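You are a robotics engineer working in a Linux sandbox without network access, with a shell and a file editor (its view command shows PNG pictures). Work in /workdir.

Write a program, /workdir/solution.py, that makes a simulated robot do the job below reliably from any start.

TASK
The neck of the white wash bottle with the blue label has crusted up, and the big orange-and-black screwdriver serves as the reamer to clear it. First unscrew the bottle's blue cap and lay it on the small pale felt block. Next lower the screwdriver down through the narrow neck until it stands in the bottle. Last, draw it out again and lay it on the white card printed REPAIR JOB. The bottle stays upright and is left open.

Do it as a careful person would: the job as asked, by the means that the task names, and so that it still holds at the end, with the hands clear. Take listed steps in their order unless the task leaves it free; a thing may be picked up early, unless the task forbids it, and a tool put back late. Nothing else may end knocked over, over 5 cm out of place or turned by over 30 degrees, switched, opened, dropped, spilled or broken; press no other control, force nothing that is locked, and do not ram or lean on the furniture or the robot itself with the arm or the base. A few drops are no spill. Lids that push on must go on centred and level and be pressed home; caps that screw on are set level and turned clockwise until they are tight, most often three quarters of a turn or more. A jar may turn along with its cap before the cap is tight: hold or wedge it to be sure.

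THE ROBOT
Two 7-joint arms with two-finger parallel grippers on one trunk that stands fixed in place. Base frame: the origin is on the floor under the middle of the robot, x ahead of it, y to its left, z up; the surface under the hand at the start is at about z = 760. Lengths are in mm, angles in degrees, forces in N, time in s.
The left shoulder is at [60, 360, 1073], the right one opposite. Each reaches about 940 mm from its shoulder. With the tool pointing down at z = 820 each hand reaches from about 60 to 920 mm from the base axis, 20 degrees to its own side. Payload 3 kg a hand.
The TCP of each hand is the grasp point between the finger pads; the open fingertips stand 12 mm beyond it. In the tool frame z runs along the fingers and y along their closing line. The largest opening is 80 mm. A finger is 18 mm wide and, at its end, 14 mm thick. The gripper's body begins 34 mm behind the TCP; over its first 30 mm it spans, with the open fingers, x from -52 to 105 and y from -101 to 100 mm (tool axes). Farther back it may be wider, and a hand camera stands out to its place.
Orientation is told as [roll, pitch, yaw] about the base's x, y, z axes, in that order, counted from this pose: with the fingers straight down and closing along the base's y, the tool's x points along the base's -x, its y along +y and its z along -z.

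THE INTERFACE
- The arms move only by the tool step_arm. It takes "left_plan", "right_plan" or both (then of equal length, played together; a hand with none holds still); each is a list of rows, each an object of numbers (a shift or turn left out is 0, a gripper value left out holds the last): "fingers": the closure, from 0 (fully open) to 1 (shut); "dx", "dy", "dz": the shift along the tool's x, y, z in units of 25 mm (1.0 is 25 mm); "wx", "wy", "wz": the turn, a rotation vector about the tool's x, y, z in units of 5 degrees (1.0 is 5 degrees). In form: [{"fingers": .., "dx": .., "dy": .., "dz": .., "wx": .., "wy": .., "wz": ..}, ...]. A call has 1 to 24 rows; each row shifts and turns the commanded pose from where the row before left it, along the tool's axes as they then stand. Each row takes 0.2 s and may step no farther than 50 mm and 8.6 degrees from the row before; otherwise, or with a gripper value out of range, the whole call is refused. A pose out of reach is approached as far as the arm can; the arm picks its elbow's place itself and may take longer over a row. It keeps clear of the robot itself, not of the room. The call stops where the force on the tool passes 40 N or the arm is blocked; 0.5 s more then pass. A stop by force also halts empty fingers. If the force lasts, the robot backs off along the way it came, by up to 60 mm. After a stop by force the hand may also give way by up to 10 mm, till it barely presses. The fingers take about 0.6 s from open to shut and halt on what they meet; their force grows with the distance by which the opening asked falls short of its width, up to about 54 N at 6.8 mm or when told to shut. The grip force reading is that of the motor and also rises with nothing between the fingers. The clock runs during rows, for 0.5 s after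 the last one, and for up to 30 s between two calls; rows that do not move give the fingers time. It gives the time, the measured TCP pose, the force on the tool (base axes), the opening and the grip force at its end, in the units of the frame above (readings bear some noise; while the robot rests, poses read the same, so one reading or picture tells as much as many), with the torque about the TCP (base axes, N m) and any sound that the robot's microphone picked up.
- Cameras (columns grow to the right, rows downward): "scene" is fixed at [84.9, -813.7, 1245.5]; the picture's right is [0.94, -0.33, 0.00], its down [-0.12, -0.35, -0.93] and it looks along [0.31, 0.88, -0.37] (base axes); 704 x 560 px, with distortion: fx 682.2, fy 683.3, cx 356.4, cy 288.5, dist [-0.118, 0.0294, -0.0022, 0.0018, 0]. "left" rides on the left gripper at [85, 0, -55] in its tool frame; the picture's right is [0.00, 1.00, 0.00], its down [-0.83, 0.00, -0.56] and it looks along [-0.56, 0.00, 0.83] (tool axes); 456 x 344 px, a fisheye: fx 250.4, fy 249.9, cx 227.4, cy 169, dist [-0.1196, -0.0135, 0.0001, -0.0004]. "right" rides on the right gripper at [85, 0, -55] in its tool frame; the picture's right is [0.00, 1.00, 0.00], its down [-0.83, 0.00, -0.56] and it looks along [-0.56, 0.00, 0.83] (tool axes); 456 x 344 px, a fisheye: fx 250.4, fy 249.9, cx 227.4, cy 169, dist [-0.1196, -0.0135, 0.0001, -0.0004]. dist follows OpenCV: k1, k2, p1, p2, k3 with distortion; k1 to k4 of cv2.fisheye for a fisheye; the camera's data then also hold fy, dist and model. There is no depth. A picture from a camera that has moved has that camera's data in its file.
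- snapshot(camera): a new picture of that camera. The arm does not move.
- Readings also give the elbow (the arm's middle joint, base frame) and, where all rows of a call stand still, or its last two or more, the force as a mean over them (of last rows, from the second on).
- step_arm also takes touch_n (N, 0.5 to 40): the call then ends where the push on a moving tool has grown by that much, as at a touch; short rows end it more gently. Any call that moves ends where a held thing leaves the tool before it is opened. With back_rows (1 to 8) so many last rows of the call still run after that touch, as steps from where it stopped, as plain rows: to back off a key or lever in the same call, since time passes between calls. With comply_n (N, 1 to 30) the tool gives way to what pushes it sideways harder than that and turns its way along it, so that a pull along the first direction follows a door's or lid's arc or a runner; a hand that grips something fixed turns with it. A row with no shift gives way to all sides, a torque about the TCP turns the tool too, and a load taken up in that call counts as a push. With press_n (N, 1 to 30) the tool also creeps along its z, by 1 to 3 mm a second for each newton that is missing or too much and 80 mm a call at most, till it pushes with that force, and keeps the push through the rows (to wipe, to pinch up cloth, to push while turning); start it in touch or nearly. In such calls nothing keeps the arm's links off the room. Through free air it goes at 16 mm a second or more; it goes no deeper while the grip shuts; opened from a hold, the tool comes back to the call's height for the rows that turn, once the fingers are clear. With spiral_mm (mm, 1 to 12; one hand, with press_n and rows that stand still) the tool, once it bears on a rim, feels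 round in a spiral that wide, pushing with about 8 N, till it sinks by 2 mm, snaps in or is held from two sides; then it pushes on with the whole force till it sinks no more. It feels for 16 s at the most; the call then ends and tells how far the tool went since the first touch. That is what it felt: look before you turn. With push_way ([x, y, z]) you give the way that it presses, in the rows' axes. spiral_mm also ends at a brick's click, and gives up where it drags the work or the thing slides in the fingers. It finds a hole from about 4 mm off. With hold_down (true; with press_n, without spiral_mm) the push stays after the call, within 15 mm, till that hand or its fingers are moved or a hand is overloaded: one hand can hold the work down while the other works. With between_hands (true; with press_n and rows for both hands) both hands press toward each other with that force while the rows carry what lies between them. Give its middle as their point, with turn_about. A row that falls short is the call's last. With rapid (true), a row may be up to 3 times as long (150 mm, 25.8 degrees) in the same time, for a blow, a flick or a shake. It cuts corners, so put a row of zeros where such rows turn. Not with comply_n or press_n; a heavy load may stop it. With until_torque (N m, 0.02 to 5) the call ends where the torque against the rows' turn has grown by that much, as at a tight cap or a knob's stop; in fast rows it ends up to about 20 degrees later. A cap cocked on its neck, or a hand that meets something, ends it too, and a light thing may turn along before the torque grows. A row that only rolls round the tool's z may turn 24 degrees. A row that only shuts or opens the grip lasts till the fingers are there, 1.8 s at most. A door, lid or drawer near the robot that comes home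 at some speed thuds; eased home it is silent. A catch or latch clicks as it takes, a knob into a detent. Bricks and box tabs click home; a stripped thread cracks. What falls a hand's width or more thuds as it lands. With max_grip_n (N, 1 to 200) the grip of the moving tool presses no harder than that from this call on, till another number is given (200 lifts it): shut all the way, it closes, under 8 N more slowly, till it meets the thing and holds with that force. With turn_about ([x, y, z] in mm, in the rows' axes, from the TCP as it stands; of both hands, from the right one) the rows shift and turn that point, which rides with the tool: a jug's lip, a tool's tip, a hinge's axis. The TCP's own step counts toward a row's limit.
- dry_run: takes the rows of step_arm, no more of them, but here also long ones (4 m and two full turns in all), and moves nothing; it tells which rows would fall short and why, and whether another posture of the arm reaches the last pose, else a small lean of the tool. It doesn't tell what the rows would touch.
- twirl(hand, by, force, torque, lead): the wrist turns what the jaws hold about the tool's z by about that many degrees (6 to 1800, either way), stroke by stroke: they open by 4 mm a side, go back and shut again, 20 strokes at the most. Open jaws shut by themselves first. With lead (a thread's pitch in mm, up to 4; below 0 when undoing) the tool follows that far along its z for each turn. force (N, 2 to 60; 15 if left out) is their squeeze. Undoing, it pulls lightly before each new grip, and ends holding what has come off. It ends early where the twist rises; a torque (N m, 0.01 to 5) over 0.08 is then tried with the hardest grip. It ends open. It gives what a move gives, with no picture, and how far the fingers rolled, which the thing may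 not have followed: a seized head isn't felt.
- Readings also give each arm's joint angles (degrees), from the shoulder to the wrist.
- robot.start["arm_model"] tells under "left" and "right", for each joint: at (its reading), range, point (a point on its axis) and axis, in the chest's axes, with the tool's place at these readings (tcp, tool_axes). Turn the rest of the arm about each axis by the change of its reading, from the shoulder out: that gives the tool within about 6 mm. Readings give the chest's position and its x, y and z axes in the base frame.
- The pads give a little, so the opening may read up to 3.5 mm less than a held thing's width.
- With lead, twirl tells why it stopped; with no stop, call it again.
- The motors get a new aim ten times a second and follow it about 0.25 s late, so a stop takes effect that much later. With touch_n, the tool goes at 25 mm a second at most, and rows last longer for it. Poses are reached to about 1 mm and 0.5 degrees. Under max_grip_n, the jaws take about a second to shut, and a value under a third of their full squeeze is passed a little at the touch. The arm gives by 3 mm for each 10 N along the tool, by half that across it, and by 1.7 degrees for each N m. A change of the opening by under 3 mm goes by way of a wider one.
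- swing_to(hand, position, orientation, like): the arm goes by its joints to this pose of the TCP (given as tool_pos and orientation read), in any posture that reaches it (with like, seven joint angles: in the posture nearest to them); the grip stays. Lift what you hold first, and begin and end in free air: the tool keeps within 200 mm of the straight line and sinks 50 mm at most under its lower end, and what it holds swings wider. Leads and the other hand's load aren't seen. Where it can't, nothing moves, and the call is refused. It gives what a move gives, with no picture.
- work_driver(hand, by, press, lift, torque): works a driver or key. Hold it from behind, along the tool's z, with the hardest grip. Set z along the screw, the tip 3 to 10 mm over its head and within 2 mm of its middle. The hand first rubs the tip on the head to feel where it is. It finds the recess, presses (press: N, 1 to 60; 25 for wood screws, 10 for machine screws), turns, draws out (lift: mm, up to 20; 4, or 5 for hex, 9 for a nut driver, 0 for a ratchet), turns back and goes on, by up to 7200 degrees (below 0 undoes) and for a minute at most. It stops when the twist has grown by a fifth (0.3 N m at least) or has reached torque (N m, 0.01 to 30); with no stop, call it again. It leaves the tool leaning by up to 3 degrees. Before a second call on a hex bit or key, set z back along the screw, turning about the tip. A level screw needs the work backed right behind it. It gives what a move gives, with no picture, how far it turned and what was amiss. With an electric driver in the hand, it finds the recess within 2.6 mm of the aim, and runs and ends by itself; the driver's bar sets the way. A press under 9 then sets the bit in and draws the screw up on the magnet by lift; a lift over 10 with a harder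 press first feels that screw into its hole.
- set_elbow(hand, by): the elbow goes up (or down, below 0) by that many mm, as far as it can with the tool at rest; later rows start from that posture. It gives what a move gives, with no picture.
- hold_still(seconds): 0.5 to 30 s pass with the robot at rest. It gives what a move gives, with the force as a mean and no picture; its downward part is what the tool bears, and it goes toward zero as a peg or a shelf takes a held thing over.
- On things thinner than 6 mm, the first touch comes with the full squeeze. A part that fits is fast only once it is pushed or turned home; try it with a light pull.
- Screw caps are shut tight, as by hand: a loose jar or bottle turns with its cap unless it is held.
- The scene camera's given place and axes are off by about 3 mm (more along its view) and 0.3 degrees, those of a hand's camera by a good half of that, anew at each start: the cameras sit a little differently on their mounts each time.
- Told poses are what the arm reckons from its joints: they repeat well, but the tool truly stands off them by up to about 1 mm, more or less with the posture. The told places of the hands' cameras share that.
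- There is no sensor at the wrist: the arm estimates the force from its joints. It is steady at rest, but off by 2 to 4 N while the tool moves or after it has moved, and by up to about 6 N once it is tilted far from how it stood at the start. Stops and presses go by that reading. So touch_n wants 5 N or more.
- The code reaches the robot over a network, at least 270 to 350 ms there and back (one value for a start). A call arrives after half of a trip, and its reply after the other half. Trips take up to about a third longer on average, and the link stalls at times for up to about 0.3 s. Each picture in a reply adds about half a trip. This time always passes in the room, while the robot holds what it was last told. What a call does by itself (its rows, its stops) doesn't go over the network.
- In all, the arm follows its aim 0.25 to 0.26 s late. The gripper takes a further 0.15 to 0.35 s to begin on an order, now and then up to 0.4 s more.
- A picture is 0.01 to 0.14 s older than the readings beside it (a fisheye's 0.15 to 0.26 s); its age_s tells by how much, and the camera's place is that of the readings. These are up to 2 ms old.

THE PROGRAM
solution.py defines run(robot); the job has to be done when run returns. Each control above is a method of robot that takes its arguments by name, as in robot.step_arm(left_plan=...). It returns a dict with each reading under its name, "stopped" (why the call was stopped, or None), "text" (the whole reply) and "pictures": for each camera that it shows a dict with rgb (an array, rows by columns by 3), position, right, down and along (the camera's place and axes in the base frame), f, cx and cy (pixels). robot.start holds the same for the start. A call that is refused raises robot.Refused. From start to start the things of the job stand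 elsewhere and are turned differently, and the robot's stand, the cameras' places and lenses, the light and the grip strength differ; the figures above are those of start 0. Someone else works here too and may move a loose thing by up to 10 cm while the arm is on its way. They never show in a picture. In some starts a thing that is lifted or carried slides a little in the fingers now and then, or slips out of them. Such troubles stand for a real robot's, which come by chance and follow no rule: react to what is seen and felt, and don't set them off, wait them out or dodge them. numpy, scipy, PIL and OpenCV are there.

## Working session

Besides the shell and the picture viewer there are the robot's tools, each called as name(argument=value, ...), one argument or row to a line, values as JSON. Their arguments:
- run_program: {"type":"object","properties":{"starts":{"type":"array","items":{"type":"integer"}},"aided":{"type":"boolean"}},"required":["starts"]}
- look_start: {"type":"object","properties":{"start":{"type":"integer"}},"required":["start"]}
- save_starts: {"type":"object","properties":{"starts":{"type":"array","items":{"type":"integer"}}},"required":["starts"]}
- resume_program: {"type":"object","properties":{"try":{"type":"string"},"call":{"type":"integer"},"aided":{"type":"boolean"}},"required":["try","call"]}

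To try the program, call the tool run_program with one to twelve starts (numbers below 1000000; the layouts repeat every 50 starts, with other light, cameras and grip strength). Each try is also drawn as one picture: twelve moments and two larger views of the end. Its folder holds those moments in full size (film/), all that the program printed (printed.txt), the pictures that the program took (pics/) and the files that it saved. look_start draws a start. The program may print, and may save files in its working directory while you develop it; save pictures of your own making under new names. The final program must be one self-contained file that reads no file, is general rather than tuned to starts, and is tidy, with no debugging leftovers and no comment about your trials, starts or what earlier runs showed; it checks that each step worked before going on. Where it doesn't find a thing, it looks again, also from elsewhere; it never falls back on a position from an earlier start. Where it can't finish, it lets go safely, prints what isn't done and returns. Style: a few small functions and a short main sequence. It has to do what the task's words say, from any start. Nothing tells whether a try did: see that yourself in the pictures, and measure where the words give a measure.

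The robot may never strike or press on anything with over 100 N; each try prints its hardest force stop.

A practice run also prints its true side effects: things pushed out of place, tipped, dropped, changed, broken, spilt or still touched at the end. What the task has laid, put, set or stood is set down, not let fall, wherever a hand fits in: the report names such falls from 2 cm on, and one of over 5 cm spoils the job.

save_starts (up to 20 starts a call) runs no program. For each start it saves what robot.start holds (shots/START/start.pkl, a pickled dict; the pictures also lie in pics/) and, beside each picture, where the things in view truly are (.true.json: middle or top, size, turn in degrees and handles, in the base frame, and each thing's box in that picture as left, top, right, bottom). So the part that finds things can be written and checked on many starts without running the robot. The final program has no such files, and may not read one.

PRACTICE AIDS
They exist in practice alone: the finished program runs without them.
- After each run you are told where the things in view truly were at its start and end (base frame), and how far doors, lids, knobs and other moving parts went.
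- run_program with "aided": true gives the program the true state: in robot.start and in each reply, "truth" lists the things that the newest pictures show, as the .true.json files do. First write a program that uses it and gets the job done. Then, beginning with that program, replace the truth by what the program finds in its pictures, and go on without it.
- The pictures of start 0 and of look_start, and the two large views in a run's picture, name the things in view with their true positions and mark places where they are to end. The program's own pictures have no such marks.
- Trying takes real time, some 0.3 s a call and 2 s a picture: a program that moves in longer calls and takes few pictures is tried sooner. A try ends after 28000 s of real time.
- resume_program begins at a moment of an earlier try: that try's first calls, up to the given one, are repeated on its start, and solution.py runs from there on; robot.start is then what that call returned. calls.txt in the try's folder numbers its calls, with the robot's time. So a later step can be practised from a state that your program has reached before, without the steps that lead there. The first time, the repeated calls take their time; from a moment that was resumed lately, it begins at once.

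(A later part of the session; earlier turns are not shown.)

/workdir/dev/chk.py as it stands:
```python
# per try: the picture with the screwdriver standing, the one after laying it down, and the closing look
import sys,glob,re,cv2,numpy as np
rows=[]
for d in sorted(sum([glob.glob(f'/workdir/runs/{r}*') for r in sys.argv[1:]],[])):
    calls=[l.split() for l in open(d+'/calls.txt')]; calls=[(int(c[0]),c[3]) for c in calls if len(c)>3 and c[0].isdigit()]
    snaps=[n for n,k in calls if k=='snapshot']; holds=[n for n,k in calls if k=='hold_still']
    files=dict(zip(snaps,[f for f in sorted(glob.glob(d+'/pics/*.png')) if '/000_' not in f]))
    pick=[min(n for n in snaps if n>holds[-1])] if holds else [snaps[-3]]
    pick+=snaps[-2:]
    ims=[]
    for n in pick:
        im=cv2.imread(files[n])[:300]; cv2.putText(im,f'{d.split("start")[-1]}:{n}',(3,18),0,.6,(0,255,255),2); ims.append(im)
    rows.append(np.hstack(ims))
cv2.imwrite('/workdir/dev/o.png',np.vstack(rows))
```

```bash
cd /workdir && cat dev/pk.py && sed -n 30,150p runs/040_start177/calls.txt | cut -c1-150
```

```text
import sys,glob,cv2,numpy as np
d=glob.glob(f'/workdir/runs/{sys.argv[1]}')[0]
calls=[l.split() for l in open(d+'/calls.txt')]; calls=[(int(c[0]),c[3]) for c in calls if len(c)>3 and c[0].isdigit()]
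snaps=[n for n,k in calls if k=='snapshot']
files=dict(zip(snaps,[f for f in sorted(glob.glob(d+'/pics/*.png')) if '/000_' not in f]))
ims=[]
for n in map(int,sys.argv[2:]):
    im=cv2.imread(files[n])[:320]; cv2.putText(im,str(n),(3,18),0,.6,(0,255,255),2); ims.append(im)
while len(ims)%3: ims.append(0*ims[0])
cv2.imwrite('/workdir/dev/o.png',np.vstack([np.hstack(ims[i:i+3]) for i in range(0,len(ims),3)]))
30 51.1 s step_arm
31 52.9 s step_arm
32 54.1 s step_arm
33 54.5 s snapshot
34 55.8 s step_arm
35 57.6 s step_arm
36 59.8 s step_arm
37 90.6 s twirl
38 92.2 s step_arm
39 93.6 s step_arm
40 95.1 s step_arm
41 96.4 s step_arm
42 98.7 s step_arm
43 99.0 s snapshot
44 103.0 s swing_to
45 104.3 s swing_to
46 107.9 s swing_to
47 110.4 s swing_to
48 112.9 s swing_to
49 115.1 s swing_to
50 117.5 s swing_to
51 120.1 s swing_to
52 122.6 s swing_to
53 125.1 s swing_to
54 125.4 s snapshot
55 127.3 s step_arm
56 130.9 s step_arm
57 132.9 s step_arm
58 134.3 s step_arm
59 135.9 s step_arm
60 136.2 s snapshot
61 140.2 s step_arm
62 141.6 s step_arm
63 144.2 s swing_to
64 146.7 s swing_to
65 149.2 s swing_to
66 151.2 s swing_to
67 151.6 s snapshot
68 153.7 s step_arm
69 154.0 s snapshot
70 155.6 s step_arm
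71 159.6 s step_arm
72 161.2 s step_arm
73 162.8 s step_arm
74 164.5 s step_arm
75 166.2 s step_arm
76 168.1 s swing_to
77 168.4 s snapshot
78 174.5 s swing_to
79 174.8 s snapshot
80 177.0 s step_arm
81 177.3 s snapshot
82 178.8 s step_arm
83 183.0 s step_arm
84 184.8 s step_arm
85 187.1 s step_arm
86 189.7 s swing_to
87 191.8 s swing_to
88 194.0 s swing_to
89 195.9 s step_arm
90 198.9 s step_arm
91 201.3 s step_arm
92 202.8 s step_arm
93 204.5 s step_arm
94 204.8 s snapshot
95 208.9 s step_arm
96 209.2 s snapshot
97 211.3 s step_arm
98 211.7 s snapshot
99 216.3 s step_arm
100 218.3 s step_arm
101 220.6 s step_arm
102 222.2 s step_arm
103 223.2 s step_arm
104 225.3 s swing_to
105 225.6 s snapshot
106 231.5 s swing_to
107 231.8 s snapshot
108 233.9 s step_arm
109 234.3 s snapshot
110 235.9 s step_arm
111 239.9 s step_arm
112 241.9 s step_arm
113 244.1 s step_arm
114 245.7 s step_arm
115 246.7 s step_arm
116 248.8 s swing_to
117 249.1 s snapshot
118 254.2 s swing_to
119 254.5 s snapshot
120 256.6 s step_arm
121 257.0 s snapshot
122 258.5 s step_arm
123 262.5 s step_arm
124 264.4 s step_arm
125 266.8 s step_arm
126 269.7 s swing_to
127 270.0 s snapshot
128 272.8 s step_arm
129 275.2 s swing_to
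130 277.5 s swing_to
131 279.7 s swing_to
132 281.1 s swing_to
133 284.8 s swing_to
134 286.0 s step_arm
135 286.3 s snapshot
136 286.9 s snapshot
137 288.2 s step_arm
138 288.6 s snapshot
139 289.1 s snapshot
140 290.4 s step_arm
141 296.1 s step_arm
142 298.2 s step_arm
143 299.7 s step_arm
144 300.9 s step_arm
145 302.7 s hold_still
146 303.1 s snapshot
147 307.3 s step_arm
148 310.4 s swing_to
149 312.9 s swing_to
150 315.2 s swing_to
```

```bash
cd /workdir && python dev/chk.py 041_start200 041_start201 041_start202 041_start203 && cp dev/o.png dev/o1.png && python dev/chk.py 041_start204 041_start205 041_start206 041_start207 && cp dev/o.png dev/o2.png && python dev/chk.py 041_start208 041_start209 041_start210 041_start211 && cp dev/o.png dev/o3.png && python dev/pk.py 040_start177 67 69 77 81 94 96 98 105 107 109 117 121 && cp dev/o.png dev/o4.png
```

```text
(no output)
```

View /workdir/dev/o1.png

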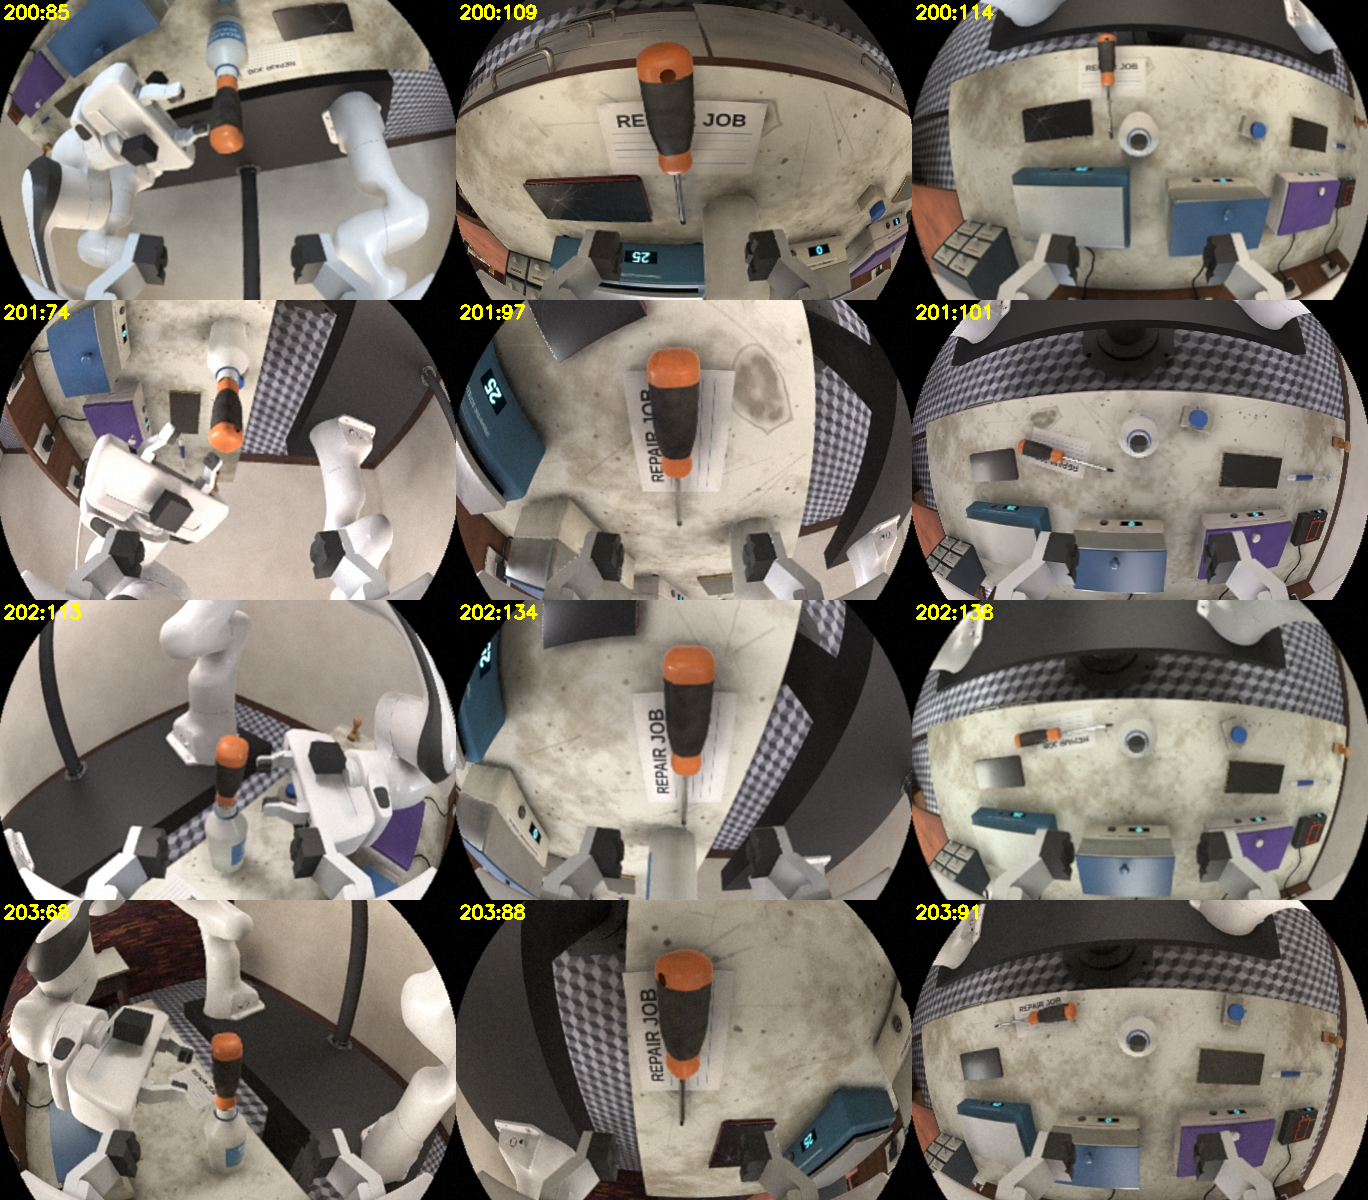

